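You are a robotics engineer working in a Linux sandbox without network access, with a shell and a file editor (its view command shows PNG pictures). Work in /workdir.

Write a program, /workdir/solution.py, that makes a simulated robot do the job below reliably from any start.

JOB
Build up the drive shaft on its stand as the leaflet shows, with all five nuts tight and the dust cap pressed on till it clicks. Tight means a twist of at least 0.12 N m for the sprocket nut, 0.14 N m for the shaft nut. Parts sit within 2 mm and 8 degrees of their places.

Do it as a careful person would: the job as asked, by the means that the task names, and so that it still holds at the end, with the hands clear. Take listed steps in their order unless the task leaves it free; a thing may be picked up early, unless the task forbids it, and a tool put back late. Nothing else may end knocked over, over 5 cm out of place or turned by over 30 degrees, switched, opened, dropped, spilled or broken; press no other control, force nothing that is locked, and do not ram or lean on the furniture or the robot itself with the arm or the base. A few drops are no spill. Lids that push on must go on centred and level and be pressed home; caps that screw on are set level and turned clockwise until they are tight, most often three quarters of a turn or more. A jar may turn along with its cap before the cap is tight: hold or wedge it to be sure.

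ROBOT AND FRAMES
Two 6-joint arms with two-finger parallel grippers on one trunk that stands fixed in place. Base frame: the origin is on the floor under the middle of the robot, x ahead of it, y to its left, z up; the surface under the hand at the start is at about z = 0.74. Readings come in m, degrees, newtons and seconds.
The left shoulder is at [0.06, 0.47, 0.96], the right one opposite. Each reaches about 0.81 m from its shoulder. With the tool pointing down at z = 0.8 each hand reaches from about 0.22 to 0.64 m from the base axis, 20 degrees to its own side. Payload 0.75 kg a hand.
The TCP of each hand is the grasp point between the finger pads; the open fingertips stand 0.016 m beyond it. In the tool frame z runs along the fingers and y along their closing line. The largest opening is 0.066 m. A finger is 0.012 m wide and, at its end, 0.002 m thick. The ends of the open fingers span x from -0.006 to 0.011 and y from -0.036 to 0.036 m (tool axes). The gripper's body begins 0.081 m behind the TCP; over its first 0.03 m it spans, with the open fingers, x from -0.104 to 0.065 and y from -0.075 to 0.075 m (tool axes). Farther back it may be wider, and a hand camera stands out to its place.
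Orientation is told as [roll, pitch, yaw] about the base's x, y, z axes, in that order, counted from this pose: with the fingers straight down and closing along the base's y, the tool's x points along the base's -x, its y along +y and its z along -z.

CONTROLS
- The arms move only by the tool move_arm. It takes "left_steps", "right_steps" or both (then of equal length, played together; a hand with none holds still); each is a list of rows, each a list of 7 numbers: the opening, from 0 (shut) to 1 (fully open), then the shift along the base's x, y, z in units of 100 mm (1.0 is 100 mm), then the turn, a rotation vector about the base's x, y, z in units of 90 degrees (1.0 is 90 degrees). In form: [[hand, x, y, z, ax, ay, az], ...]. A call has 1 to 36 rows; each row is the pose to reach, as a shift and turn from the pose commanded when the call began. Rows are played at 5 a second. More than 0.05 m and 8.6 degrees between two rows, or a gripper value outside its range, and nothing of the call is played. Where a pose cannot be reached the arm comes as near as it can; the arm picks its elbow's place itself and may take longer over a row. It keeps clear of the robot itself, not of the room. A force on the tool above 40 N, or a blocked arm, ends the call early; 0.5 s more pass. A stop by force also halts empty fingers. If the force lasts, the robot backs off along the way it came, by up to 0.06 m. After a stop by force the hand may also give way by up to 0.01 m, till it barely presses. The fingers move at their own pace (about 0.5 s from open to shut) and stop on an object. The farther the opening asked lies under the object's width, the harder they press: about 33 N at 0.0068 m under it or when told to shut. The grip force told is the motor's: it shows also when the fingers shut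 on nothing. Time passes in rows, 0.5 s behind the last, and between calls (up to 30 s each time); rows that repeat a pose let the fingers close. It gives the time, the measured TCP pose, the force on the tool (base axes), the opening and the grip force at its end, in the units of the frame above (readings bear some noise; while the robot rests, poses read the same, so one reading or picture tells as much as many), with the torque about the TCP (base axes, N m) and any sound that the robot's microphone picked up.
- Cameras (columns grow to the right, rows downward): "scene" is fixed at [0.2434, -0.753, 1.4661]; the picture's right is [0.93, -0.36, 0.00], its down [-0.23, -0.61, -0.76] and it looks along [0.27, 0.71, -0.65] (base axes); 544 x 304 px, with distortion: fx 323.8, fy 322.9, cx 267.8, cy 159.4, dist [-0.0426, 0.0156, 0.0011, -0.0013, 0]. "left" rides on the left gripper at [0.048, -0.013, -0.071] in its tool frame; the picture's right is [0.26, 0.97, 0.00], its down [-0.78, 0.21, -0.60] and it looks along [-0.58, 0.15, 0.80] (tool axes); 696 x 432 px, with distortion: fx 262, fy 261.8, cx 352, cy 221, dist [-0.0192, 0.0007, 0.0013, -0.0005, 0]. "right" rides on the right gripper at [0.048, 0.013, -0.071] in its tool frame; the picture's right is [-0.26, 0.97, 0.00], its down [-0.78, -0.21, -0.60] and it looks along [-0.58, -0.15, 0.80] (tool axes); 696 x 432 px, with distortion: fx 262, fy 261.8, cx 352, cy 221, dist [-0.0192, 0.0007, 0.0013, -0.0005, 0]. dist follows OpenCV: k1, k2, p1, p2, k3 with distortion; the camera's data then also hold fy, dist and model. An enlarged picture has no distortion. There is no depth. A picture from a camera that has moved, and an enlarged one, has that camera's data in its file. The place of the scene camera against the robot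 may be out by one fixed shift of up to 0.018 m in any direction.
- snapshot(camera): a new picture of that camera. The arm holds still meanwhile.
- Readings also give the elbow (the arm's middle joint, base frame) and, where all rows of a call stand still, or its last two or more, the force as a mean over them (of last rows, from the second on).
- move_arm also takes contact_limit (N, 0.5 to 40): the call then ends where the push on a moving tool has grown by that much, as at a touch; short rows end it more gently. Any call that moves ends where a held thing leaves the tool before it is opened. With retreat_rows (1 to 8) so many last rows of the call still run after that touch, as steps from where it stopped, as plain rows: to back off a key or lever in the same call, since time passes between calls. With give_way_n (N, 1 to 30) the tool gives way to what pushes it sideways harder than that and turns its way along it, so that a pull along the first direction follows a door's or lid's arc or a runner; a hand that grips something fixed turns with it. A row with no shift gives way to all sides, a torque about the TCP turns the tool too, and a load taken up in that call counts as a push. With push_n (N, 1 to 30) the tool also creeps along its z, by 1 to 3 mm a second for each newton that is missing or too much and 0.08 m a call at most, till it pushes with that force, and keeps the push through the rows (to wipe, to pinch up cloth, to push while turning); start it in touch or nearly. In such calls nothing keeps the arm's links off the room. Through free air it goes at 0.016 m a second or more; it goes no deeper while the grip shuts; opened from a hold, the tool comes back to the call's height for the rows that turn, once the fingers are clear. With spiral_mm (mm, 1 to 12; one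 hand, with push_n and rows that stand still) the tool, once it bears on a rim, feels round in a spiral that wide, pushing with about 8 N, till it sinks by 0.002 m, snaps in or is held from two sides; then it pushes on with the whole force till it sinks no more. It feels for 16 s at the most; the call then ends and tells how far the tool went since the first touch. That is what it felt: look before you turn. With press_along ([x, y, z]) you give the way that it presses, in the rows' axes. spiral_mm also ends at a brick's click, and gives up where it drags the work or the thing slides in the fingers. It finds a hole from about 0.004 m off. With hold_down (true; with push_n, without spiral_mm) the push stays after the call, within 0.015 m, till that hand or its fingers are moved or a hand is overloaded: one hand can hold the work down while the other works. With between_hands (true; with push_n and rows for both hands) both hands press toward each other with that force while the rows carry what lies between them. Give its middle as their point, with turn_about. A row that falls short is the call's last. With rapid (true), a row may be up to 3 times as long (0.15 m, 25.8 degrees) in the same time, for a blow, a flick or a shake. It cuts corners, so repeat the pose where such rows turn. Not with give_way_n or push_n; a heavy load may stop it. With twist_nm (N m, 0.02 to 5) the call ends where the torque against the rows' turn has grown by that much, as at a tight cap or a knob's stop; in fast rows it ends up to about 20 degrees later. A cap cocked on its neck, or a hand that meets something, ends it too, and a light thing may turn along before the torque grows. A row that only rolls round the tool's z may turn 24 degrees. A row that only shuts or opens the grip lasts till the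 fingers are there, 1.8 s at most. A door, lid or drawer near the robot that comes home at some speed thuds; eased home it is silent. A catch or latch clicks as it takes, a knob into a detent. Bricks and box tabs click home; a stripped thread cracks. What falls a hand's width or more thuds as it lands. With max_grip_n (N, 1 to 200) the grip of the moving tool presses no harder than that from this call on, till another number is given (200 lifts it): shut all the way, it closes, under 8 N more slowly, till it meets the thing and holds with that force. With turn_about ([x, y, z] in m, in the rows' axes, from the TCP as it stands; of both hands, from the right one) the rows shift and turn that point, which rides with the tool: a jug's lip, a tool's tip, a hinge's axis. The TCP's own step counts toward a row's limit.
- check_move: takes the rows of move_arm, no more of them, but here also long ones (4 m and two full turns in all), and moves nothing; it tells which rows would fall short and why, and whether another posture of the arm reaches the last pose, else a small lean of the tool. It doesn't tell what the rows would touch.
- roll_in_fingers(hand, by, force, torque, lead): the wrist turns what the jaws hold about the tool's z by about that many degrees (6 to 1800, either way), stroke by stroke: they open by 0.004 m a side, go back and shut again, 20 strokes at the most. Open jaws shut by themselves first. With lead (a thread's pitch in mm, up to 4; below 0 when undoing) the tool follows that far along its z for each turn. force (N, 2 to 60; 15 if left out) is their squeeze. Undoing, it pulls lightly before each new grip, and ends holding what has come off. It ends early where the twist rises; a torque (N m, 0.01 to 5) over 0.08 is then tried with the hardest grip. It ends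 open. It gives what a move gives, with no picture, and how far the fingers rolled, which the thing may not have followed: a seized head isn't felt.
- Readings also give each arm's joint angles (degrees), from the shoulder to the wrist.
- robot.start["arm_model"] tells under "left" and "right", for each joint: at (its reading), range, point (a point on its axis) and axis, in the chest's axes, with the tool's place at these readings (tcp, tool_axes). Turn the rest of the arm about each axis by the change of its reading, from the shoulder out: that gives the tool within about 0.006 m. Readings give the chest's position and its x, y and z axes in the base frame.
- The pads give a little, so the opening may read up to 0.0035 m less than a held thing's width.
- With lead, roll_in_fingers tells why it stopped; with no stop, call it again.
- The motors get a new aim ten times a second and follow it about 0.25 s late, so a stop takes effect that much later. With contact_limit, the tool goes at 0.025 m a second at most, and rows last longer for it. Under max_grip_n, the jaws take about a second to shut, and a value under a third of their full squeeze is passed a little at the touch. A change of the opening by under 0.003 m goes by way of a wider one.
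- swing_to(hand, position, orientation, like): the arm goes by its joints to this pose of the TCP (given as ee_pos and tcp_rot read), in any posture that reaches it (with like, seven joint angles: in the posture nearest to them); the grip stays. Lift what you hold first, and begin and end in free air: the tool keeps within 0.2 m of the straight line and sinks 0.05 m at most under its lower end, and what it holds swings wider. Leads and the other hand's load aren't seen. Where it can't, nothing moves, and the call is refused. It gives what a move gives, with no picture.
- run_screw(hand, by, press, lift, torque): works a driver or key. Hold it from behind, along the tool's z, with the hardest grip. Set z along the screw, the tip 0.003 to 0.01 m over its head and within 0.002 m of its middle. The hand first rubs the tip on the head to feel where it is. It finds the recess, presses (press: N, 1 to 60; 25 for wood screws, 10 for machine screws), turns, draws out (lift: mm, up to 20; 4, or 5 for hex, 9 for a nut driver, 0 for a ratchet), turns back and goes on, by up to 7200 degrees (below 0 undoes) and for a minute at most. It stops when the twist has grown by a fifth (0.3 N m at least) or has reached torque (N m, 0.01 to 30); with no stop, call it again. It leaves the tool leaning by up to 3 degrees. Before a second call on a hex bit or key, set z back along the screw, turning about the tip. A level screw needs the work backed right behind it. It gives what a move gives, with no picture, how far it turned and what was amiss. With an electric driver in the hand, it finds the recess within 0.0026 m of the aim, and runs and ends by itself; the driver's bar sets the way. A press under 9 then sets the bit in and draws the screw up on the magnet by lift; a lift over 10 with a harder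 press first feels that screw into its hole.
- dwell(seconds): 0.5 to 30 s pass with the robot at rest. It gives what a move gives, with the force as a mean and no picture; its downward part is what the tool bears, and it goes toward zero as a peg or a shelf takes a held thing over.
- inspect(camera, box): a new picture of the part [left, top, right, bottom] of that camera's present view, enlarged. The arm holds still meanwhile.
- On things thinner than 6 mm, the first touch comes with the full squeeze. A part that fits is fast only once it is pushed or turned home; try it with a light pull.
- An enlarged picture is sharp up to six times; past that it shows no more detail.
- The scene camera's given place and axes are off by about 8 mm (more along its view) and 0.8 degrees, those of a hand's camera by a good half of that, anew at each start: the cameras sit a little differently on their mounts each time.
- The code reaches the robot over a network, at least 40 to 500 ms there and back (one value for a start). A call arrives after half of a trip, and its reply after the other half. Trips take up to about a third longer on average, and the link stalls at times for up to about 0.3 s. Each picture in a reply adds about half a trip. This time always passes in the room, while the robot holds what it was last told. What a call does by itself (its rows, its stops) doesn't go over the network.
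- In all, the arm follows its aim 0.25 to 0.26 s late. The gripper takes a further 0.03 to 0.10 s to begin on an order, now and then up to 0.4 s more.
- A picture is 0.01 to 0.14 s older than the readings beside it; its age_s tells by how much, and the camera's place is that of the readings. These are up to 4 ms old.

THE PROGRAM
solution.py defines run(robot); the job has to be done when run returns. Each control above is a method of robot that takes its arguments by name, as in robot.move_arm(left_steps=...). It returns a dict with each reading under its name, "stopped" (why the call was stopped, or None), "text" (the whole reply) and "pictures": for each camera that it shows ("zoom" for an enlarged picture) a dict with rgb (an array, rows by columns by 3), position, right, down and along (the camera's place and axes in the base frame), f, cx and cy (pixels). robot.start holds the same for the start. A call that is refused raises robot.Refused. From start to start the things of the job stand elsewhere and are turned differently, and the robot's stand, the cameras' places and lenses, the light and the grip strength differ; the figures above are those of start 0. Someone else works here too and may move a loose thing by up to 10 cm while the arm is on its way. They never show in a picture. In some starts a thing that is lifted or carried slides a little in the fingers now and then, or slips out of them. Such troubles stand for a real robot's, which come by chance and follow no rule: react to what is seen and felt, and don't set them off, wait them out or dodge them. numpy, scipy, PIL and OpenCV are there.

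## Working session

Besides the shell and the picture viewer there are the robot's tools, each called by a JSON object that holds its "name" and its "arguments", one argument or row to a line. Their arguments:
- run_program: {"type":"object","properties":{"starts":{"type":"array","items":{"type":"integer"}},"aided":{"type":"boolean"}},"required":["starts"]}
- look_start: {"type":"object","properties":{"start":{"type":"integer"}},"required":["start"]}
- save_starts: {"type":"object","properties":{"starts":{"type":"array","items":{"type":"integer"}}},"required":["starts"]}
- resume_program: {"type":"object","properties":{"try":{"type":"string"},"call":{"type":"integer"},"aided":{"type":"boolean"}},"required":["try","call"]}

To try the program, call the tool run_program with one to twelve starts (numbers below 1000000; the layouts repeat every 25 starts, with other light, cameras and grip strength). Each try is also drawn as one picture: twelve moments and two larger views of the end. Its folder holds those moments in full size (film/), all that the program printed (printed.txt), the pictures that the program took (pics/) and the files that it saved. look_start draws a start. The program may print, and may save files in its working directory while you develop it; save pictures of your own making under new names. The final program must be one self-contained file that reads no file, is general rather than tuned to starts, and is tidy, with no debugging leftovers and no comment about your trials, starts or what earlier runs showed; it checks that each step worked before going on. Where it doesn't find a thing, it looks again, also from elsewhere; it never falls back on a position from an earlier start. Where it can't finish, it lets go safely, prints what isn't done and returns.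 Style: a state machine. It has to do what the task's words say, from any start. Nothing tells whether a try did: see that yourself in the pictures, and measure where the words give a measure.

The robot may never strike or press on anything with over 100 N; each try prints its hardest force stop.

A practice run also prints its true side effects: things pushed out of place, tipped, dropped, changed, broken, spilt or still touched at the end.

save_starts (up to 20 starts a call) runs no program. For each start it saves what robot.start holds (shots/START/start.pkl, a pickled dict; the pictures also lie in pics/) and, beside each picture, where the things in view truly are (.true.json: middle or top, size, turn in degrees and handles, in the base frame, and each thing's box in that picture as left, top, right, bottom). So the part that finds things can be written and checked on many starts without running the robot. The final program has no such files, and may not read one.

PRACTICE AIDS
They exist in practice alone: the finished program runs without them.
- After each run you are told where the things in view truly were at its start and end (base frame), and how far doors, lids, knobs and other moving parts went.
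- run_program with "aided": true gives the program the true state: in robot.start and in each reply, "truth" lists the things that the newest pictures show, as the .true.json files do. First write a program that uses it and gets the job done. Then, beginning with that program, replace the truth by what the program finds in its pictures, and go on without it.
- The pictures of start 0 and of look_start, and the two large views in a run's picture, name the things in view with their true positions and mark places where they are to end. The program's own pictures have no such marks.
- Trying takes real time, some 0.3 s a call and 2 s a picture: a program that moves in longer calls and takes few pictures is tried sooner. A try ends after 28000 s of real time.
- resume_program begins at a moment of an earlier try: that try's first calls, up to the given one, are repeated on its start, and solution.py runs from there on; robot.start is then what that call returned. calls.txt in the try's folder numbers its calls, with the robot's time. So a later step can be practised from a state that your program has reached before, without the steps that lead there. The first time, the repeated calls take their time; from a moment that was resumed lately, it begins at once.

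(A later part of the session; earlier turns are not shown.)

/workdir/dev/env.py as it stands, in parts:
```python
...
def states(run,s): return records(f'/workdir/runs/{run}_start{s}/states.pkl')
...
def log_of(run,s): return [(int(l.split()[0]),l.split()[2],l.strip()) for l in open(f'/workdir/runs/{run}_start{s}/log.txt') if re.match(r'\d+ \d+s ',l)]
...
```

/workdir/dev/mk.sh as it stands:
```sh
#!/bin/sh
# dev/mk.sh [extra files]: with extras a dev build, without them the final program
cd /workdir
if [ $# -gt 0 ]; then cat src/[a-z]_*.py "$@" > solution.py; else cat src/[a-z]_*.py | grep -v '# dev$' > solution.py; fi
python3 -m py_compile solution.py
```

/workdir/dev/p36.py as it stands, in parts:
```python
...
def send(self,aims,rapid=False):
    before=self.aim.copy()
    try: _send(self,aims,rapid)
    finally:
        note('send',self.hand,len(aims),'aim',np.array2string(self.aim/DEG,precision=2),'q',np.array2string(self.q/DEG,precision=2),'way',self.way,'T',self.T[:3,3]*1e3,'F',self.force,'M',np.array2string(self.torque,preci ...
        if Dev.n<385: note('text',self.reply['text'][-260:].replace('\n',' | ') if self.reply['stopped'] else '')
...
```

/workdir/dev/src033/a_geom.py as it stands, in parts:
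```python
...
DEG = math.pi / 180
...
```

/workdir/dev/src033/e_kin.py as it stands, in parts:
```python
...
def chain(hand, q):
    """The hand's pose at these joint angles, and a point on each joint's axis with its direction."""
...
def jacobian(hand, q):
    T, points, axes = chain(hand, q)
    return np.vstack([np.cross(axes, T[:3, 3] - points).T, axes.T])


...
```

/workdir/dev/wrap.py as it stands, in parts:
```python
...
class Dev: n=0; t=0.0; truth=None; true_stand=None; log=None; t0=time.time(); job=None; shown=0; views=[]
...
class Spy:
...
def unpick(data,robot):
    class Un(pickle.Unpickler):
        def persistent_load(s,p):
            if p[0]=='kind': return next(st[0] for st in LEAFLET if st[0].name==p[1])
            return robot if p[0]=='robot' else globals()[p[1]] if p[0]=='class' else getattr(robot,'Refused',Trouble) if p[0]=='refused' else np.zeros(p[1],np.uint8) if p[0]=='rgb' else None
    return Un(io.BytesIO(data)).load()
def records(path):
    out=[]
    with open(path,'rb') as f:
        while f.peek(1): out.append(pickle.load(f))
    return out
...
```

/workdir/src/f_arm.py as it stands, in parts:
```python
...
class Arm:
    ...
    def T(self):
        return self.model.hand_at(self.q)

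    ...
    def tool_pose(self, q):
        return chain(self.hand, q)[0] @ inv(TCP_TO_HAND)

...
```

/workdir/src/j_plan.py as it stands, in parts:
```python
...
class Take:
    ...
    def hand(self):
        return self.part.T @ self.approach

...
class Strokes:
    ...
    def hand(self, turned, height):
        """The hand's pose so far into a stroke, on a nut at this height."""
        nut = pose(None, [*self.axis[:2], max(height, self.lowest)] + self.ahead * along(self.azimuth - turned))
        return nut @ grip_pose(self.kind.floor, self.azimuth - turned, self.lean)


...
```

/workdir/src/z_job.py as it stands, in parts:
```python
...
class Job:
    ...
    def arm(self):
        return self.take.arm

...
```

```bash
cd /workdir && grep -v " text \| STOPPED " runs/036_start101/log.txt | sed -n '60,400p' | sed -e 's/ st \[.*//' -e 's/TROUBLE Stopped.*@/STOP @/' -e 's/ real .*//' | cut -c1-215 | grep -v "== recover" | head -150
```

```text
404 656s descend 10.78 [6.3 10.0 -3.9]
404 656s TROUBLE Caught the chain sprocket has struck the shaft @ align:2710 bring_over:2338
405 657s send right 6 aim [ 56.51  47.41  42.18 -19.53  35.79  26.44] q [ 56.42  52.84  41.04 -18.73  36.84  25.86] way [0.5 -1.0 -1.0 1.0 1.0 -1.0] T [506.0 115.2 940.1] F [11.4 18.1 -11.2] M [ 0.15 -0.14  0.05]
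405 657s lift 11.85 [11.4 18.1 -11.2]
405 657s == carry 9
405 657s carry 1.07
405 657s == stage 9
406 659s send right 19 aim [ 56.4   52.22  43.42 -19.3   36.63  26.5 ] q [ 56.39  52.63  43.3  -19.22  36.69  26.43] way [0.0 0.0 0.0 0.0 0.0 0.0] T [503.7 109.5 925.4] F [-4.4 -8.4 -4.1] M [-0.14  0.16 -0.04]
406 659s STOP @ stage:2686 put_down:2204 travel:1413 follow:899 send:2938 send:877
407 661s send right 7 aim [ 56.45  47.28  41.74 -19.03  38.73  25.88] q [ 56.39  51.96  39.17 -17.51  39.86  24.3 ] way [0.0 -1.0 -1.0 1.0 1.0 -1.0] T [504.6 113.2 957.5] F [6.7 10.8 -9.4] M [ 0.13 -0.14  0.04]
407 661s lift 32.17 [6.7 10.8 -9.4]
407 661s == carry 9
407 661s carry 1.07
407 661s == stage 9
408 663s send right 19 aim [ 56.59  51.23  41.83 -17.91  39.53  24.84] q [ 56.58  51.65  41.7  -17.84  39.59  24.78] way [0.0 0.0 0.0 0.0 0.0 0.0] T [499.7 109.5 942.1] F [-6.1 -9.1 -4.0] M [ 0.07 -0.09  0.04]
408 663s STOP @ stage:2686 put_down:2204 travel:1413 follow:899 send:2938 send:877
409 664s send right 4 aim [ 56.63  46.16  40.23 -17.72  41.69  24.29] q [ 56.6   51.86  38.84 -17.33  41.92  23.75] way [0.0 -1.0 -1.0 1.0 1.0 -1.0] T [500.7 110.8 955.8] F [10.7 18.5 -10.4] M [ 0.12 -0.11  0.05]
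409 664s == carry 9
409 664s carry 1.07
409 664s == stage 9
410 666s send right 19 aim [ 56.62  51.17  41.18 -18.12  41.34  24.56] q [ 56.62  51.59  41.04 -18.05  41.4   24.5 ] way [0.0 0.0 0.0 0.0 0.0 0.0] T [499.2 106.4 943.4] F [-5.3 -9.5 -3.8] M [-0.03  0.01  0.  ]
410 666s STOP @ stage:2686 put_down:2204 travel:1413 follow:899 send:2938 send:877
411 668s send right 4 aim [ 56.67  46.16  39.48 -17.9   43.54  23.98] q [ 56.62  51.61  36.94 -17.18  44.67  23.22] way [0.0 -1.0 -1.0 1.0 1.0 -1.0] T [500.3 108.1 966.7] F [10.2 16.5 -9.0] M [ 0.08 -0.13  0.05]
411 668s == carry 9
411 668s carry 1.07
411 668s == stage 9
412 669s send right 19 aim [ 56.62  51.17  37.97 -17.15  44.98  23.52] q [ 56.62  51.6   37.8  -17.08  45.05  23.46] way [0.0 0.0 0.0 0.0 0.0 0.0] T [498.5 105.6 958.9] F [-7.6 -11.4 -5.1] M [ 0.09 -0.1   0.08]
412 669s STOP @ stage:2686 put_down:2204 travel:1413 follow:899 send:2938 send:877
413 671s send right 4 aim [ 56.66  48.37  35.94 -16.97  47.33  22.95] q [ 56.59  51.4   36.18 -16.99  47.14  22.66] way [0.0 1.0 -1.0 1.0 1.0 -1.0] T [498.7 103.5 968.8] F [4.2 6.3 -7.9] M [ 0.07 -0.15  0.05]
413 671s == carry 9
413 671s carry 1.07
413 671s == stage 9
414 672s send right 19 aim [ 56.74  50.8   39.94 -17.08  46.53  22.89] q [ 56.74  51.22  39.8  -17.02  46.6   22.85] way [0.0 0.0 0.0 0.0 0.0 0.0] T [492.6 98.3 944.0] F [-6.1 -8.4 -5.4] M [ 0.04 -0.09  0.02]
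414 672s STOP @ stage:2686 put_down:2204 travel:1413 follow:899 send:2938 send:877
415 674s send right 4 aim [ 56.77  47.97  38.01 -16.86  48.83  22.31] q [ 56.74  50.77  37.15 -17.06  49.07  22.22] way [0.0 1.0 -1.0 1.0 1.0 -1.0] T [494.0 97.6 964.1] F [1.7 1.9 -8.0] M [ 0.09 -0.14  0.05]
415 674s == carry 9
415 674s carry 1.07
415 674s == stage 9
416 675s send right 19 aim [ 56.75  49.83  41.68 -17.81  48.11  22.9 ] q [ 56.75  50.24  41.55 -17.76  48.17  22.86] way [0.0 0.0 0.0 0.0 0.0 0.0] T [489.8 89.2 939.4] F [-6.3 -8.7 -4.7] M [ 0.11 -0.09  0.04]
416 675s STOP @ stage:2686 put_down:2204 travel:1413 follow:899 send:2938 send:877
417 677s send right 4 aim [ 56.77  46.51  39.72 -17.54  50.42  22.25] q [ 56.75  50.15  39.17 -17.43  50.32  22.46] way [0.0 0.5 -1.0 1.0 1.0 -1.0] T [490.4 89.5 953.5] F [6.8 9.5 -7.6] M [ 0.09 -0.09  0.07]
417 677s == carry 9
417 677s carry 1.07
417 677s == stage 9
418 678s send right 19 aim [ 57.06  49.51  42.22 -17.81  50.3   23.26] q [ 57.06  49.91  42.1  -17.77  50.36  23.23] way [0.0 0.0 0.0 0.0 0.0 0.0] T [483.4 84.2 934.2] F [-4.3 -6.3 -4.4] M [-0.21  0.11 -0.04]
418 678s STOP @ stage:2686 put_down:2204 travel:1413 follow:899 send:2938 send:877
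419 680s send right 4 aim [ 57.07  44.67  40.25 -17.52  52.6   22.6 ] q [ 56.94  49.52  38.27 -17.01  53.05  21.69] way [0.0 -1.0 -1.0 1.0 1.0 -1.0] T [485.6 86.3 961.4] F [8.5 12.8 -7.7] M [ 0.1  -0.16  0.06]
419 680s == carry 9
419 680s carry 1.07
419 680s == stage 9
420 682s send right 17 aim [ 57.08  48.89  40.86 -17.3   52.57  22.01] q [ 57.08  49.31  40.72 -17.26  52.64  21.98] way [0.0 0.0 0.0 0.0 0.0 0.0] T [481.7 82.4 946.6] F [-6.2 -8.4 -4.3] M [ 0.06 -0.11  0.02]
420 682s STOP @ stage:2686 put_down:2204 travel:1413 follow:899 send:2938 send:877
421 683s send right 4 aim [ 57.09  46.24  38.66 -17.03  54.98  21.35] q [ 57.12  49.26  37.05 -16.58  55.6   20.93] way [0.0 1.0 -1.0 1.0 1.0 -1.0] T [481.4 83.9 967.7] F [-0.3 2.4 -7.4] M [ 0.11 -0.13  0.05]
421 683s == carry 9
421 683s carry 1.07
421 683s == stage 9
422 684s send right 16 aim [ 57.25  48.31  40.94 -16.92  55.42  21.45] q [ 57.25  48.72  40.81 -16.89  55.49  21.43] way [0.0 0.0 0.0 0.0 0.0 0.0] T [475.4 76.1 946.6] F [-5.6 -8.1 -4.4] M [0.04 0.   0.01]
422 684s STOP @ stage:2686 put_down:2204 travel:1413 follow:899 send:2938 send:877
423 686s send right 4 aim [ 57.25  45.72  38.65 -16.65  57.87  20.79] q [ 57.23  48.89  37.02 -16.2   58.32  20.3 ] way [0.0 1.0 -1.0 1.0 1.0 -1.0] T [475.8 78.0 966.1] F [1.3 2.7 -6.8] M [ 0.13 -0.14  0.02]
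423 686s == carry 9
423 686s carry 1.07
423 686s == stage 9
424 687s send right 16 aim [ 57.51  47.59  40.84 -16.34  58.31  20.63] q [ 57.51  48.    40.7  -16.31  58.38  20.61] way [0.0 0.0 0.0 0.0 0.0 0.0] T [467.7 71.2 949.7] F [-4.8 -6.9 -5.0] M [-0.15  0.16 -0.02]
424 687s STOP @ stage:2686 put_down:2204 travel:1413 follow:899 send:2938 send:877
425 689s send right 4 aim [ 57.5   45.07  38.43 -16.07  60.8   19.98] q [ 57.46  47.58  37.48 -15.91  60.68  19.84] way [0.0 1.0 -1.0 1.0 1.0 -1.0] T [468.9 72.4 973.2] F [1.9 2.1 -6.6] M [ 0.13 -0.14  0.05]
425 689s == carry 9
425 689s carry 1.07
425 689s == stage 9
426 690s send right 16 aim [ 57.6   46.47  40.67 -16.1   61.05  20.21] q [ 57.6   46.88  40.52 -16.08  61.12  20.19] way [0.0 0.0 0.0 0.0 0.0 0.0] T [462.8 64.9 958.6] F [-4.4 -8.0 -4.3] M [-0.17  0.13 -0.06]
426 690s STOP @ stage:2686 put_down:2204 travel:1413 follow:899 send:2938 send:877
427 692s send right 4 aim [ 57.58  44.07  38.06 -15.84  63.62  19.55] q [ 57.58  46.86  36.44 -15.5   64.02  19.1 ] way [0.0 1.0 -1.0 1.0 1.0 -1.0] T [463.2 66.6 982.2] F [0.1 0.8 -7.1] M [ 0.11 -0.11  0.02]
427 692s == carry 9
427 692s carry 1.07
427 692s == stage 9
428 693s send right 16 aim [ 57.91  44.22  40.96 -15.67  64.36  19.32] q [ 57.92  44.63  40.8  -15.66  64.44  19.3 ] way [0.0 0.0 0.0 0.0 0.0 0.0] T [453.1 57.3 976.2] F [-4.4 -6.8 -4.9] M [-0.18  0.13 -0.08]
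428 693s STOP @ stage:2686 put_down:2204 travel:1413 follow:899 send:2938 send:877
429 695s send right 4 aim [ 57.89  42.    38.07 -15.41  67.06  18.64] q [ 57.63  44.29  35.74 -14.98  67.68  18.26] way [0.0 1.0 -1.0 1.0 1.0 -1.0] T [455.8 57.7 1009.6] F [-2.3 -2.4 -5.9] M [ 0.14 -0.08  0.06]
429 695s == carry 9
429 695s carry 1.07
429 695s == stage 9
430 699s send right 13 aim [  30.59   30.19  100.98   47.86   56.59 -115.42] q [  29.78   31.58   99.     48.04   60.5  -113.66] way [-1.0 -1.0 1.0 1.0 -1.0 -1.0] T [381.2 -133.6 832.2] F [7.5 3.5 -7.4] M [-0.07  0.
431 699s hold 0.14 [-0.8 -0.7 2.8 2.0 -27.9 -0.4] 44.30 err[0.5 0.3 -2.9] tilt 21/41 yaw+11
432 701s send right 8 aim [  32.23   39.35  101.1    49.63   51.43 -119.54] q [  31.59   38.07   99.76   50.28   55.79 -118.18] way [1.0 1.0 1.0 1.0 -1.0 -1.0] T [368.8 -128.6 776.9] F [-1.4 0.2 5.2] M [-0.13  0.16 
433 702s send right 3 aim [  31.49   40.18  101.28   49.14   50.3  -119.98] q [  31.06   38.97  100.02   49.69   54.33 -118.62] way [-1.0 1.0 1.0 -1.0 -1.0 -1.0] T [372.6 -135.3 766.0] F [0.0 3.2 2.6] M [-0.1   0.11
433 702s set [1.2 -0.6 -1.6 -0.2 -0.2 -0.1] [0.0 3.2 2.6]
434 704s send right 2 aim [  31.49   40.18  101.28   49.14   50.3  -119.98] q [  30.46   39.05   99.95   49.19   54.38 -118.62] way [-1.0 1.0 1.0 -1.0 -1.0 -1.0] T [375.8 -139.7 765.0] F [0.2 0.7 2.5] M [0.06 0.2  0
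435 706s send right 6 aim [  31.79   33.1   102.14   46.46   53.27 -115.48] q [  30.52   33.71  100.52   47.17   56.7  -114.25] way [1.0 -1.0 1.0 -1.0 1.0 1.0] T [376.9 -138.4 803.4] F [5.2 3.3 -4.4] M [ 0.03 -0.15 
435 706s == plan 9
435 706s plan chain sprocket 0.19 left 35.00 [374.3 -138.3 758.5] None
435 706s == preview 9
436 712s send right 18 aim [  3.17 -27.23 120.86  -6.89  86.09   8.43] q [  3.68 -27.32 117.43  -6.73  87.58   8.91] way [-1.0 -1.0 1.0 -1.0 1.0 1.0] T [282.8 -473.0 1040.4] F [4.8 0.1 2.6] M [ 0.04 -0.2   0.06]
437 715s send left 11 aim [-26.99  20.58 100.39 -20.01  42.21  58.32] q [-26.52  20.56 101.05 -21.02  42.93  58.99] way [-1.0 1.0 -1.0 -1.0 -1.0 1.0] T [469.5 214.8 865.1] F [-4.0 2.0 0.7] M [ 0.12  0.16 -0.05]
438 715s stand again 0.35 [0.4 -0.8 -0.0] 0.17
439 718s send left 8 aim [-37.9   19.89  88.52  -6.85  37.79  21.4 ] q [-37.49  19.92  89.24  -8.58  37.93  23.08] way [-1.0 1.0 -1.0 1.0 -1.0 -1.0] T [494.6 120.4 944.1] F [-4.8 4.2 0.2] M [ 0.04  0.11 -0.01]
440 718s stack 0.54 [0.5 -0.2 -0.6] -0.93
440 718s == approach 9
441 722s send left 14 aim [-63.66  57.17  50.15   1.12  37.19   7.36] q [-63.2   57.4   51.24  -0.67  36.68   9.11] way [-1.0 1.0 -1.0 1.0 -1.0 -1.0] T [376.9 -141.4 797.8] F [-4.6 9.1 2.3] M [ 0.11  0.11 -0.01]
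442 722s seen 0.06 [-0.9 -5.0 0.0 0.0 0.0 13.9] err[6.3 20.3 0.5] tilt 0/0 yaw+16
442 722s TROUBLE Lost the chain sprocket is not where it was @ approach:2672 confirm_take:2132
442 722s == plan 9
442 722s == search 9
443 724s send left 7 aim [-70.65  32.44  57.75  15.58  71.38 -31.73] q [-70.17  34.02  58.5   15.28  70.24 -31.04] way [-1.0 -1.0 1.0 1.0 1.0 -1.0] T [305.8 -54.9 960.0] F [2.6 -5.9 -0.3] M [-0.14  0.   -0.08]
445 729s send left 15 aim [ -1.68 -23.98 112.56   3.47  92.45   2.85] q [ -1.87 -23.7  112.44   3.24  91.9    2.84] way [1.0 -1.0 1.0 -1.0 1.0 1.0] T [289.0 469.3 1050.0] F [3.7 -0.7 2.5] M [ 0.07 -0.15  0.  ]
446 732s send right 12 aim [ 27.59 -16.2  134.16  16.11  52.57 -51.03] q [ 25.51 -18.   131.75  17.94  56.24 -51.95] way [1.0 1.0 1.0 1.0 -1.0 -1.0] T [290.3 -298.7 944.0] F [0.5 -0.2 3.6] M [-0.12  0.2   0.09]
448 735s send right 11 aim [ 71.75  -5.3  120.06 -22.91  51.67  54.64] q [ 71.56  -7.18 119.67 -23.95  52.92  54.88] way [1.0 1.0 -1.0 -1.0 -1.0 1.0] T [232.2 -155.6 953.0] F [-1.5 -5.2 -1.0] M [-0.11  0.08 -0.06]
449 735s found chain sprocket 0.54 [367.9 -165.2 758.5] 0.00
449 735s == plan 9
449 735s plan chain sprocket 0.92 left 40.00 [367.9 -165.2 758.5] None
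449 735s == approach 9
450 740s send right 11 aim [  2.61 -24.81 115.47  -5.39  89.77   7.81] q [  3.31 -24.52 112.51  -5.34  91.51   8.7 ] way [-1.0 -1.0 -1.0 1.0 1.0 -1.0] T [290.0 -468.9 1055.0] F [-0.7 -0.1 -3.6] M [-0.01 -0.22 -0.03]
451 746s send left 22 aim [-62.75  60.87  46.05 -14.28  35.87  30.38] q [-62.55  60.85  46.66 -15.42  35.44  31.42] way [-1.0 1.0 1.0 -1.0 -1.0 1.0] T [365.8 -167.5 796.8] F [0.1 -1.5 2.3] M [ 0.16  0.04 -0.05]
452 746s seen 0.51 [0.2 -0.4 0.0 0.0 0.0 -0.1] err[0.9 -1.9 0.5] tilt 0/0 yaw-1
452 746s == pick 9
453 748s send left 5 aim [-62.26  63.56  44.2  -15.2   34.81  31.65] q [-62.07  63.53  45.9  -17.37  33.85  33.69] way [1.0 1.0 -1.0 -1.0 -1.0 1.0] T [369.5 -166.3 773.7] F [-6.3 11.1 2.5] M [-0.11  0.01  0.07]
453 748s over [1.2 0.4 -0.3 -0.6 0.0 0.1]
454 750s send left 4 aim [-62.62  65.27  43.44 -15.1   34.08  31.64] q [-62.11  64.96  45.49 -17.13  33.25  33.45] way [-1.0 1.0 -1.0 1.0 -1.0 -1.0] T [369.5 -165.0 760.1] F [-5.9 10.7 2.6] M [-0.05 -0.01  0.03]
454 750s down [1.2 1.8 1.6 -0.1 0.2 0.4] [-5.9 10.7 2.6]
455 751s send left 1 aim [-62.64  65.27  43.69 -15.19  33.84  32.  ] q [-62.19  64.96  45.4  -16.86  33.07  33.76] way [-1.0 1.0 -1.0 1.0 -0.5 1.0] T [369.7 -165.8 761.0] F [-1.1 1.2 2.3] M [ 0.19  0.05 -0.04]
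456 751s send left 1 aim [-62.68  65.5   43.46 -15.49  34.2   31.69] q [-62.2   65.1   45.36 -17.31  33.27  33.84] way [-1.0 1.0 -1.0 -1.0 1.0 -1.0] T [368.3 -165.7 759.3] F [-2.2 4.8 2.3] M [-0.02 -0.06 -0.03]
457 752s send left 1 aim [-62.69  65.65  43.25 -15.3   34.12  31.7 ] q [-62.22  65.36  44.9  -17.24  33.48  33.66] way [-1.0 1.0 -1.0 1.0 0.5 -1.0] T [368.2 -166.4 758.9] F [-5.7 12.0 3.2] M [-0.13 -0.08  0.08]
457 752s settled [-0.0 0.3 0.4 -0.1 0.2 0.0]
458 753s send left 2 aim [-62.69  65.65  43.25 -15.3   34.12  31.7 ] q [-62.25  65.39  44.86 -17.16  33.47  33.64] way [-1.0 1.0 -1.0 1.0 0.5 -1.0] T [368.2 -166.6 758.9] F [-4.5 9.3 3.7] M [ 0.   -0.26  0.15]
458 753s closed 45.20 29.20 [-0.1 0.1 0.4 -0.1 0.1 0.0]
459 755s send left 6 aim [-62.64  60.33  44.41 -13.72  37.36  29.88] q [-62.2   63.13  45.   -15.79  37.24  32.05] way [-0.5 -1.0 1.0 1.0 1.0 -1.0] T [365.4 -162.7 777.3] F [6.4 -12.3 -7.1] M [-0.1  -0.04  0.05]
460 755s hold 0.44 [-0.8 0.1 0.6 -0.1 -0.8 -0.1] 45.20 err[1.2 -1.0 -0.1] tilt 1/1 yaw+0
460 755s == carry 9
460 755s carry 0.63
461 757s send left 18 aim [-62.2   62.99  39.03 -12.25  48.06  27.38] q [-62.16  63.15  39.14 -12.4   48.04  27.53] way [0.0 0.0 0.0 0.0 0.0 0.0] T [360.8 -155.3 795.9] F [0.9 -2.2 -0.7] M [ 0.11  0.   -0.07]
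461 757s STOP @ carry:2696 travel:1413 follow:899 send:2938 send:877
461 757s == finish 9
462 759s send left 4 aim [-62.51  59.52  37.03 -10.46  50.14  25.29] q [-62.27  63.09  35.93 -10.99  50.7   25.92] way [0.0 -1.0 -1.0 1.0 1.0 -1.0] T [363.7 -158.9 813.5] F [2.8 -3.6 -7.1] M [-0.17 -0.03  0.05]
463 760s send left 26 aim [-61.94  62.45  39.81 -10.33  51.01  25.56] q [-61.91  62.61  39.93 -10.46  50.98  25.7 ] way [0.0 0.0 0.0 0.0 0.0 0.0] T [360.8 -141.8 790.8] F [-2.4 6.6 -2.3] M [0.13 0.07 0.01]
464 762s send left 4 aim [-62.24  59.    37.78  -8.77  53.18  23.67] q [-62.32  62.65  34.47  -9.03  54.94  24.05] way [0.0 -1.0 -1.0 1.0 1.0 -1.0] T [362.6 -151.2 820.3] F [1.6 -3.0 -6.9] M [-0.14 -0.05  0.02]
465 764s send left 25 aim [-62.17  62.14  36.8   -8.15  56.6   23.64] q [-62.14  62.29  36.94  -8.27  56.56  23.77] way [0.0 0.0 0.0 0.0 0.0 0.0] T [358.9 -136.6 804.7] F [-4.3 8.1 -3.2] M [-0.06  0.02  0.02]
466 765s send left 4 aim [-62.45  59.07  34.04  -6.8   59.19  21.94] q [-62.46  62.52  31.05  -6.77  60.64  21.66] way [0.0 -1.0 -1.0 1.0 1.0 -1.0] T [362.4 -144.4 834.8] F [6.3 -9.6 -6.2] M [ 0.1   0.08 -0.02]
467 766s send left 4 aim [-62.78  62.52  30.68  -5.84  59.66  20.83] q [-62.78  62.99  29.11  -5.71  60.41  20.54] way [0.0 1.0 1.0 -1.0 -1.0 1.0] T [365.1 -150.4 842.4] F [-2.2 4.4 -1.4] M [ 0.2   0.   -0.04]
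468 768s send left 2 aim [-62.78  62.52  30.68  -5.84  59.66  20.83] q [-62.78  62.99  29.13  -5.86  60.32  20.78] way [0.0 1.0 1.0 -1.0 -1.0 1.0] T [364.8 -150.8 842.5] F [-1.8 4.4 0.3] M [0.11 0.   0.02]
469 769s send left 6 aim [-62.67  54.51  33.97  -4.91  61.38  20.03] q [-63.03  57.41  30.66  -4.81  61.95  19.9 ] way [1.0 -1.0 1.0 -1.0 1.0 1.0] T [363.8 -149.4 895.8] F [6.9 -14.9 -1.3] M [-0.14 -0.06  0.01]
470 775s send left 18 aim [ -0.54 -23.16 110.76   2.43  93.36   3.88] q [ -3.1  -23.02 107.44   2.79  95.08   2.35] way [1.0 -1.0 1.0 1.0 1.0 -1.0] T [295.4 462.5 1073.3] F [4.2 -0.1 1.9] M [-0.04 -0.18 -0.05]
470 775s END
```

View /workdir/runs/036_start101/film.png

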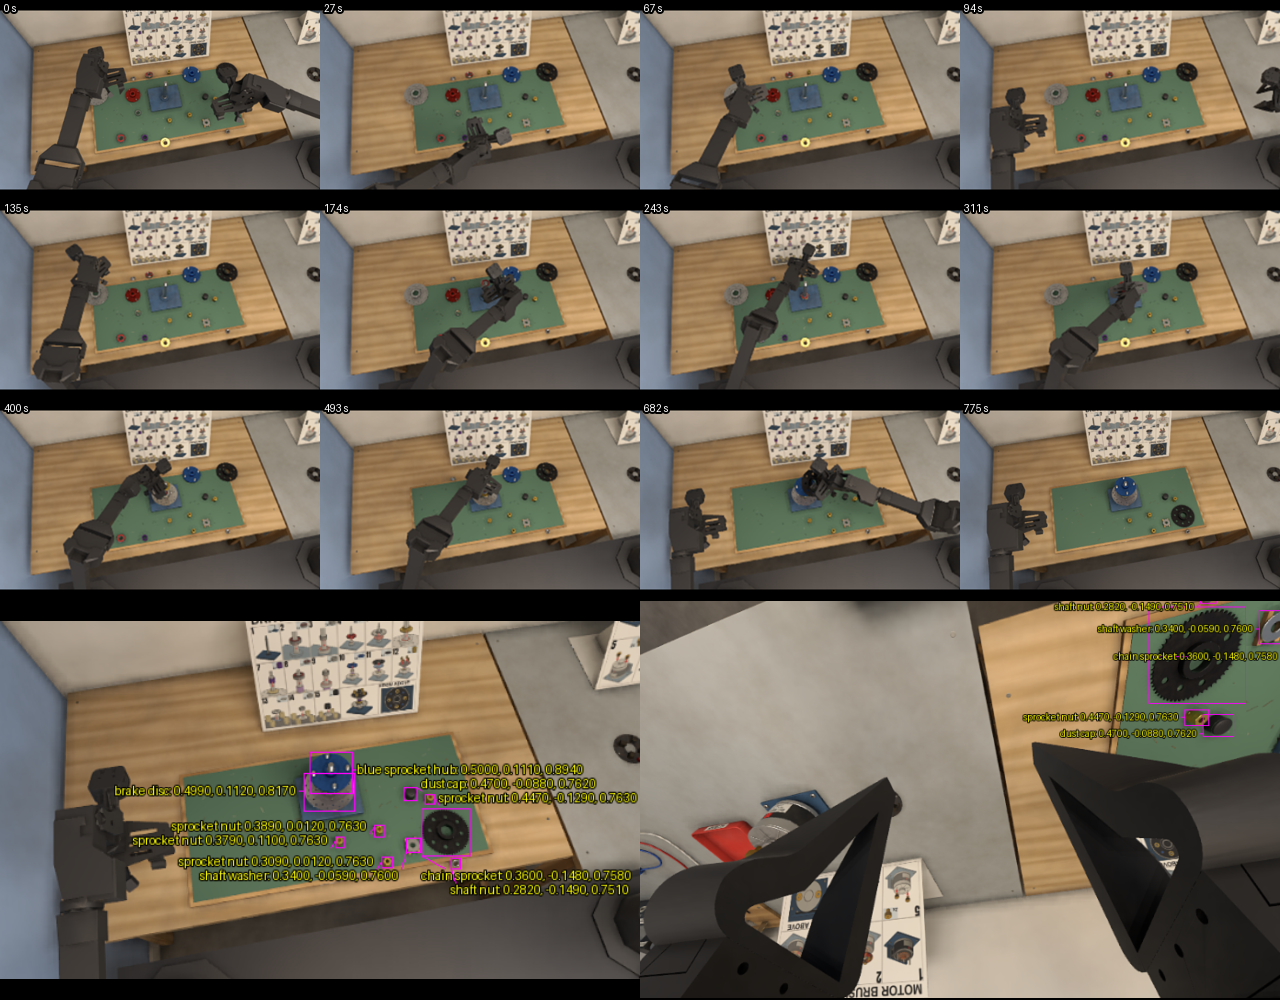

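```bash
cd /workdir && cat > dev/t24.py <<'E'
exec(open('/workdir/dev/env.py').read())
for run,R in (('033',range(75,87)),('035',range(100,112))):
  for s in R:
    S=states(run,s); out=[]; L=log_of(run,s)
    for i,r in enumerate(S):
        if r[1]=='align' and r[2] in (2,3,8,9):
            j=unpick(r[4],None); a=j.arm
            nxt=S[i+1][0] if i+1<len(S) else 0
            pick=[x for x in S[:i] if x[1]=='carry'][-1]; jp=unpick(pick[4],None)
            out.append(f"{r[2]}{a.hand[0]} pick q3 {jp.arm.q[2]/DEG:.0f} hover {a.q[1]/DEG:.0f}/{a.q[2]/DEG:.0f} n{nxt-r[0]}")
    j=unpick(S[-1][4],None)
    st=' '.join(f"{a.leads.state[7]/DEG:.2f}/{a.leads.state[8]/DEG:.2f}" for a in j.cell.arms.values())
    print(s,st,'stops',sum('STOPPED' in l[2] for l in L),'|',' | '.join(out),flush=True)
E
OMP_NUM_THREADS=1 python3 dev/t24.py; cat src/i_cell.py | sed -n 60,181p
```

```text
75 0.85/0.45 0.99/0.38 stops 0 | 2l pick q3 81 hover 35/63 n3 | 3l pick q3 101 hover 36/64 n5 | 8r pick q3 78 hover 42/50 n6 | 9r pick q3 58 hover 38/60 n5
76 0.87/0.34 1.00/0.45 stops 0 | 2l pick q3 92 hover 27/74 n3 | 3l pick q3 85 hover 35/65 n3 | 8r pick q3 61 hover 51/39 n4 | 9r pick q3 60 hover 53/38 n3
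77 0.88/0.42 0.83/0.48 stops 1 | 2l pick q3 58 hover 38/60 n4 | 3l pick q3 81 hover 36/61 n5
78 0.92/0.44 0.83/0.41 stops 0 | 2r pick q3 51 hover 32/66 n3 | 3l pick q3 61 hover 41/57 n5 | 8l pick q3 70 hover 40/55 n4 | 9r pick q3 83 hover 38/53 n5
79 0.91/0.48 0.84/0.34 stops 11 | 2l pick q3 59 hover 44/49 n4 | 3l pick q3 76 hover 43/54 n9 | 3l pick q3 58 hover 42/55 n5 | 8r pick q3 91 hover 37/57 n3 | 9r pick q3 96 hover 38/55 n3
80 0.88/0.36 0.83/0.43 stops 2 | 2l pick q3 97 hover 38/59 n4 | 3l pick q3 77 hover 36/64 n15 | 3l pick q3 66 hover 35/64 n5 | 8r pick q3 80 hover 39/55 n5 | 9r pick q3 87 hover 40/55 n3
81 0.83/0.40 0.82/0.42 stops 0 | 2l pick q3 53 hover 32/73 n4 | 3l pick q3 68 hover 37/62 n11 | 3l pick q3 61 hover 38/60 n9 | 3l pick q3 63 hover 37/61 n2 | 3l pick q3 89 hover 37/61 n4 | 8r pick q3 85 hover 37/58 n3 | 9r pick q3 100 hover 38/57 n5
82 0.90/0.31 0.87/0.44 stops 0 | 2l pick q3 120 hover 36/62 n5 | 3l pick q3 55 hover 37/62 n4 | 8r pick q3 67 hover 48/45 n4 | 9r pick q3 113 hover 48/46 n4
83 0.92/0.35 0.93/0.46 stops 0 | 2l pick q3 56 hover 41/56 n3 | 3l pick q3 86 hover 33/69 n5 | 8l pick q3 78 hover 36/56 n5 | 9l pick q3 56 hover 39/52 n5
84 0.89/0.38 0.90/0.32 stops 0 | 2l pick q3 99 hover 38/59 n4 | 3l pick q3 96 hover 35/65 n3 | 8r pick q3 39 hover 33/69 n3 | 9r pick q3 78 hover 39/56 n4
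85 0.86/0.37 0.87/0.45 stops 0 | 2l pick q3 95 hover 36/61 n3 | 3l pick q3 82 hover 34/66 n4 | 8r pick q3 111 hover 38/59 n3 | 9r pick q3 59 hover 40/55 n4
86 0.90/0.38 0.92/0.41 stops 0 | 2l pick q3 93 hover 40/53 n3 | 3l pick q3 95 hover 38/61 n5 | 8r pick q3 66 hover 43/49 n5 | 9r pick q3 99 hover 40/57 n3
100 0.86/0.45 0.88/0.40 stops 0 | 2r pick q3 62 hover 38/61 n4 | 3l pick q3 101 hover 37/62 n4 | 8r pick q3 77 hover 40/52 n3 | 9r pick q3 57 hover 38/59 n3
101 0.82/0.38 0.99/0.52 stops 1 | 2l pick q3 93 hover 28/74 n3 | 3l pick q3 85 hover 25/81 n5 | 8r pick q3 60 hover 53/36 n5 | 9r pick q3 60 hover 55/34 n15
102 0.88/0.47 0.86/0.48 stops 1 | 2l pick q3 57 hover 39/58 n3 | 3l pick q3 98 hover 37/62 n4 | 8r pick q3 126 hover 39/56 n3
103 0.91/0.42 0.82/0.40 stops 0 | 2r pick q3 48 hover 33/66 n3 | 3l pick q3 61 hover 41/56 n3 | 8l pick q3 71 hover 39/56 n8 | 9r pick q3 82 hover 38/54 n4
104 0.85/0.37 0.87/0.35 stops 0 | 2l pick q3 59 hover 45/49 n5 | 3l pick q3 77 hover 43/54 n6 | 8r pick q3 90 hover 37/58 n4 | 9r pick q3 105 hover 38/55 n6
105 0.85/0.37 0.88/0.41 stops 0 | 2l pick q3 89 hover 37/58 n7 | 3l pick q3 87 hover 36/64 n3 | 8r pick q3 80 hover 40/55 n4 | 9r pick q3 87 hover 41/53 n3
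106 0.85/0.40 0.85/0.44 stops 0 | 2l pick q3 51 hover 32/75 n3 | 3l pick q3 68 hover 36/63 n6 | 8r pick q3 83 hover 38/55 n4 | 9r pick q3 103 hover 39/56 n6
107 0.90/0.35 0.91/0.48 stops 0 | 2l pick q3 119 hover 36/62 n3 | 3l pick q3 53 hover 38/60 n5 | 8r pick q3 68 hover 48/45 n3 | 9r pick q3 113 hover 48/46 n5
108 0.91/0.37 0.91/0.47 stops 0 | 2l pick q3 56 hover 41/55 n3 | 3l pick q3 86 hover 33/69 n3 | 8l pick q3 77 hover 36/57 n3 | 9l pick q3 61 hover 39/56 n5
109 0.82/0.42 0.88/0.41 stops 0 | 2l pick q3 100 hover 38/59 n5 | 3l pick q3 94 hover 39/56 n3 | 8r pick q3 38 hover 34/68 n4 | 9r pick q3 76 hover 39/56 n3
110 0.87/0.39 0.84/0.46 stops 1 | 2l pick q3 94 hover 36/60 n3 | 3l pick q3 82 hover 35/65 n3 | 3l pick q3 66 hover 36/63 n6 | 8r pick q3 110 hover 38/60 n3 | 9r pick q3 58 hover 39/56 n4
111 0.94/0.39 0.92/0.37 stops 0 | 2l pick q3 92 hover 40/53 n3 | 3l pick q3 96 hover 38/61 n5 | 8r pick q3 54 hover 42/49 n4 | 9r pick q3 102 hover 42/50 n5

    @property
    def centre(self):
        return carry(self.T, self.kind.height / 2 * UP)

    @property
    def lying(self):
        return bool(abs(self.T[2, 2]) < 0.4)

    def overlaps(self, other):
        radii = sorted([self.kind.radius, other.kind.radius])
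        return norm(self.centre - other.centre) < max(0.75 * sum(radii), radii[1])


class Cell:
    def __init__(self, robot):
        self.robot = robot
        self.arms = {hand: Arm(robot, hand) for hand in SIDES}
        self.stand = Stand(self.arms)
        self.board, self.parts, self.doubted = None, [], []

    def other(self, arm):
        return next(other for other in self.arms.values() if other is not arm)

    def missing(self):
        """The kinds of the parts whose places are not known."""
        kinds = [step[0] for step in LEAFLET]
        for part in self.parts:
            kinds.remove(part.kind)
        return kinds

    def mounted(self, kind):
        return next((part for part in self.parts if part.kind is kind and part.mounted), None)

    def fixtures(self):
        stand, board = self.stand.T, self.board
        leaflet = board @ pose(turn_y(15 * DEG), [LEAFLET_FOOT, 0, TABLE_TOP - MAT_TOP])
        return [box([-1, -2, 0], [2, 2, TABLE_TOP]), box([-1, -1, 0], [0.19, 1, 0.84]), box(*BOARD, board),
                box([0, -0.33, 0], [0.2, 0.28, 0.35], leaflet), box([-1, 0.66, -1], [1, 1, 1], board),
                *(rod(shoulder(hand) - 0.2 * UP, shoulder(hand), 0.09) for hand in SIDES),
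                *(obstacles_of(STICK, board @ T)[0] for T in STICKS),
                *obstacles_of(PLATE, stand), *obstacles_of(SHAFT, stand)]

    def at_rest(self, without=None):
        return [part for part in self.parts
                if part is not without and not any(arm.held is part for arm in self.arms.values())]

    def space(self, arm=None, without=None):
        """The obstacles: the fixtures, the parts but one, and the arm that is not this one."""
        obstacles = self.fixtures() + (arm_obstacles(self.other(arm)) if arm else [])
        return Space(obstacles + [each for part in self.at_rest(without) for each in obstacles_of(part.kind.shape, part.T)])

    def scenery(self, without=None):
        """The stand and the parts at rest as bodies that only hide others."""
        rest = Frame(np.eye(4))
        bodies = [Body(shape, rest, self.stand.T, False, 0.7 * MM) for shape in (PLATE, SHAFT)]
        return bodies + [Body(part.kind.shape, rest, part.T, False, 0.7 * MM) for part in self.at_rest(without)]

    def travel(self, arm, T, gap=None):
        goal = arm.joints_for(T)
        load = carry(arm.hold, arm.held.kind.skin) if arm.held else None
        self.park(self.other(arm))
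        way = find_way(self.space(arm), arm, goal, load)
        if way is None:
            raise Trouble(f"no clear way for the {arm.hand} arm")
        if gap is not None:
            arm.opening = min(gap / FULL_OPENING, 1.0)
        arm.follow(arm.sweep(way))

    def parked(self, arm):
        return norm(arm.T[:3, 3] - own_side(arm, *PARKING)[:3, 3]) < 0.04

    def park(self, arm):
        if not self.parked(arm):
            way = find_way(self.space(arm), arm, arm.joints_for(own_side(arm, *PARKING)))
            if way is None:
                raise Trouble(f"the {arm.hand} arm cannot draw back")
            arm.follow(arm.sweep(way))


PARKING = (0.29, 0.47, 1.05, 0, 0)


def own_side(arm, x, y, z, azimuth, lean):
    """A pose given for the left hand (angles in degrees), mirrored for the right one."""
    side = SIDES[arm.hand]
    return hand_pose([x, y * side, z], azimuth * side * DEG, lean * DEG)


def gauging_pose(arm, stand, azimuth, dip, distance, roll, raised):
    side = SIDES[arm.hand]
    return viewing_pose(arm, stand.point(0.07), azimuth * side * DEG, dip * DEG, distance, roll * side * DEG, raised * DEG)


def ready_arm(arm):
    """Takes an arm to its parking place and measures how its camera sits, against one background or another."""
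    for azimuth, lean in ((0, 0), (-40, 0), (-20, 25), (0, 0)):
        arm.follow(arm.sweep([arm.joints_for(own_side(arm, *PARKING[:3], azimuth, lean))]))
        if arm.measure_mount():
            return
    raise Trouble(f"the {arm.hand} camera does not make out the fingers")


def gauge_arm(cell, arm):
    """Finds the stand with one arm's camera and measures that arm's errors on it."""
    stand = cell.stand
    for outlook in OUTLOOKS:
        arm.follow(arm.sweep([arm.joints_for(own_side(arm, *outlook))]))
        view = arm.look()
        if stand.sight(view, 25 * MM, spot_plate(view)):
            break
    else:
        raise Trouble(f"the {arm.hand} camera does not find the stand")
    cell.board, count = stand.T, 0
    for azimuth, *rest in GAUGING + [(azimuth + 7, *rest) for azimuth, *rest in GAUGING]:
        if count < len(GAUGING):
            cell.travel(arm, gauging_pose(arm, stand, azimuth, *rest))
            count += stand.sight(arm.look(stand.point(0.07), 0.125), 20 * MM if count < 2 else 8 * MM)
    cell.board = stand.T
    cell.park(arm)
    if count < len(GAUGING) - 1:
        raise Trouble(f"the {arm.hand} camera sees too little of the stand")
```

```bash
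cd /workdir && cat > dev/p37.py <<'E'

def run(robot):
    robot=Spy(robot)
    Dev.n,name,_,Dev.true_stand,data=[r for r in records('/workdir/runs/035_start101/states.pkl') if r[:2]==(370,'align')][0]
    job=unpick(data,robot); Dev.job=job; cell=job.cell; arm=job.arm; R=[]
    def go(aim,tag,rows=1):
        a0=arm.aim.copy()
        try: arm.send([a0+(aim-a0)*(k+1)/rows for k in range(rows)]+[aim])
        except Stopped: tag+='!'
        J=jacobian(arm.hand,arm.q); tcp=arm.tool_pose(arm.q)[:3,3]-chain(arm.hand,arm.q)[0][:3,3]
        tau=-J.T@np.r_[arm.force,arm.torque+np.cross(tcp,arm.force)]
        R.append((tag,arm.aim.copy(),arm.q.copy(),tau,arm.force,arm.torque)); pickle.dump(R,open('R.pkl','wb'))
    for post in range(3):
        for j,seq in ((1,[-.7]*7+[.7]*11+[-.7]*7),(2,[-.5]*7+[.5]*11+[-.5]*6)):
            for d in seq:
                aim=arm.aim.copy(); aim[j]+=d*DEG; go(aim,f'{post}q{j+1}')
        aim=arm.aim.copy(); aim[1]-=7*DEG; go(aim,'up',6)
        aim=arm.aim.copy(); aim[1]+=2*DEG; go(aim,'relax',2)
        aim=arm.aim.copy(); aim[2]+=10*DEG; go(aim,'bend',8)
E
dev/mk.sh dev/wrap.py dev/p37.py
```

```text
(no output)
```

{"name": "resume_program", "arguments": {
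  "try": "035_start101",
  "call": 370,
  "aided": true
}}

```text
start 101: the program ran to its end; ended at 776 s after 156 calls; force stops 9, the hardest at 40 N; side effects: shaft sprocket is still touched; picture: runs/037_start101/film.png
truly, at the start (base frame, m): ball bearing middle [0.644, 0.163, 0.752], turned 20.0 degrees; short spacer middle [0.638, 0.247, 0.752], turned -53.0 degrees; red disc hub middle [0.545, 0.261, 0.762], turned -66.0 degrees; brake disc middle [0.584, 0.44, 0.758], turned 42.0 degrees; clamp plate middle [0.283, 0.149, 0.754], turned -166.0 degrees; long spacer middle [0.319, 0.237, 0.762], turned 161.0 degrees; ball bearing middle [0.338, 0.345, 0.757], turned -149.0 degrees; short spacer middle [0.446, 0.25, 0.757], turned 123.0 degrees; blue sprocket hub middle [0.607, -0.052, 0.762], turned 102.0 degrees; chain sprocket middle [0.591, -0.239, 0.758], turned 54.0 degrees; shaft washer middle [0.34, -0.059, 0.76], turned -99.0 degrees; sprocket nut middle [0.641, 0.06, 0.752], turned 99.0 degrees; sprocket nut middle [0.379, 0.11, 0.763], turned -96.0 degrees; sprocket nut middle [0.447, -0.129, 0.763], turned -73.0 degrees; sprocket nut middle [0.389, 0.012, 0.763], turned 102.0 degrees; shaft nut middle [0.283, -0.149, 0.751], turned 35.0 degrees
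truly, at the end (base frame, m): red disc hub middle [0.499, 0.108, 0.815], turned -91.0 degrees; brake disc middle [0.498, 0.108, 0.819], turned -91.0 degrees; clamp plate middle [0.499, 0.108, 0.832], turned -67.0 degrees; long spacer middle [0.499, 0.107, 0.849], turned 20.0 degrees; ball bearing middle [0.499, 0.107, 0.866], turned 110.0 degrees; blue sprocket hub middle [0.498, 0.106, 0.895], turned 90.0 degrees; chain sprocket middle [0.497, 0.106, 0.899], turned 0.0 degrees; shaft washer middle [0.339, -0.059, 0.76], turned -99.0 degrees; sprocket nut middle [0.309, 0.012, 0.763], turned -6.0 degrees; sprocket nut middle [0.378, 0.11, 0.763], turned -96.0 degrees; sprocket nut middle [0.388, 0.012, 0.763], turned 102.0 degrees; shaft nut middle [0.281, -0.149, 0.751], turned 34.0 degrees; dust cap middle [0.469, -0.088, 0.762], turned 76.0 degrees; shaft stand middle [0.499, 0.107, 0.84], turned -91.0 degrees; drive shaft job board middle [0.459, 0.111, 0.749], turned -90.0 degrees; drive shaft leaflet middle [0.81, 0.032, 0.873], turned -92.0 degrees
```

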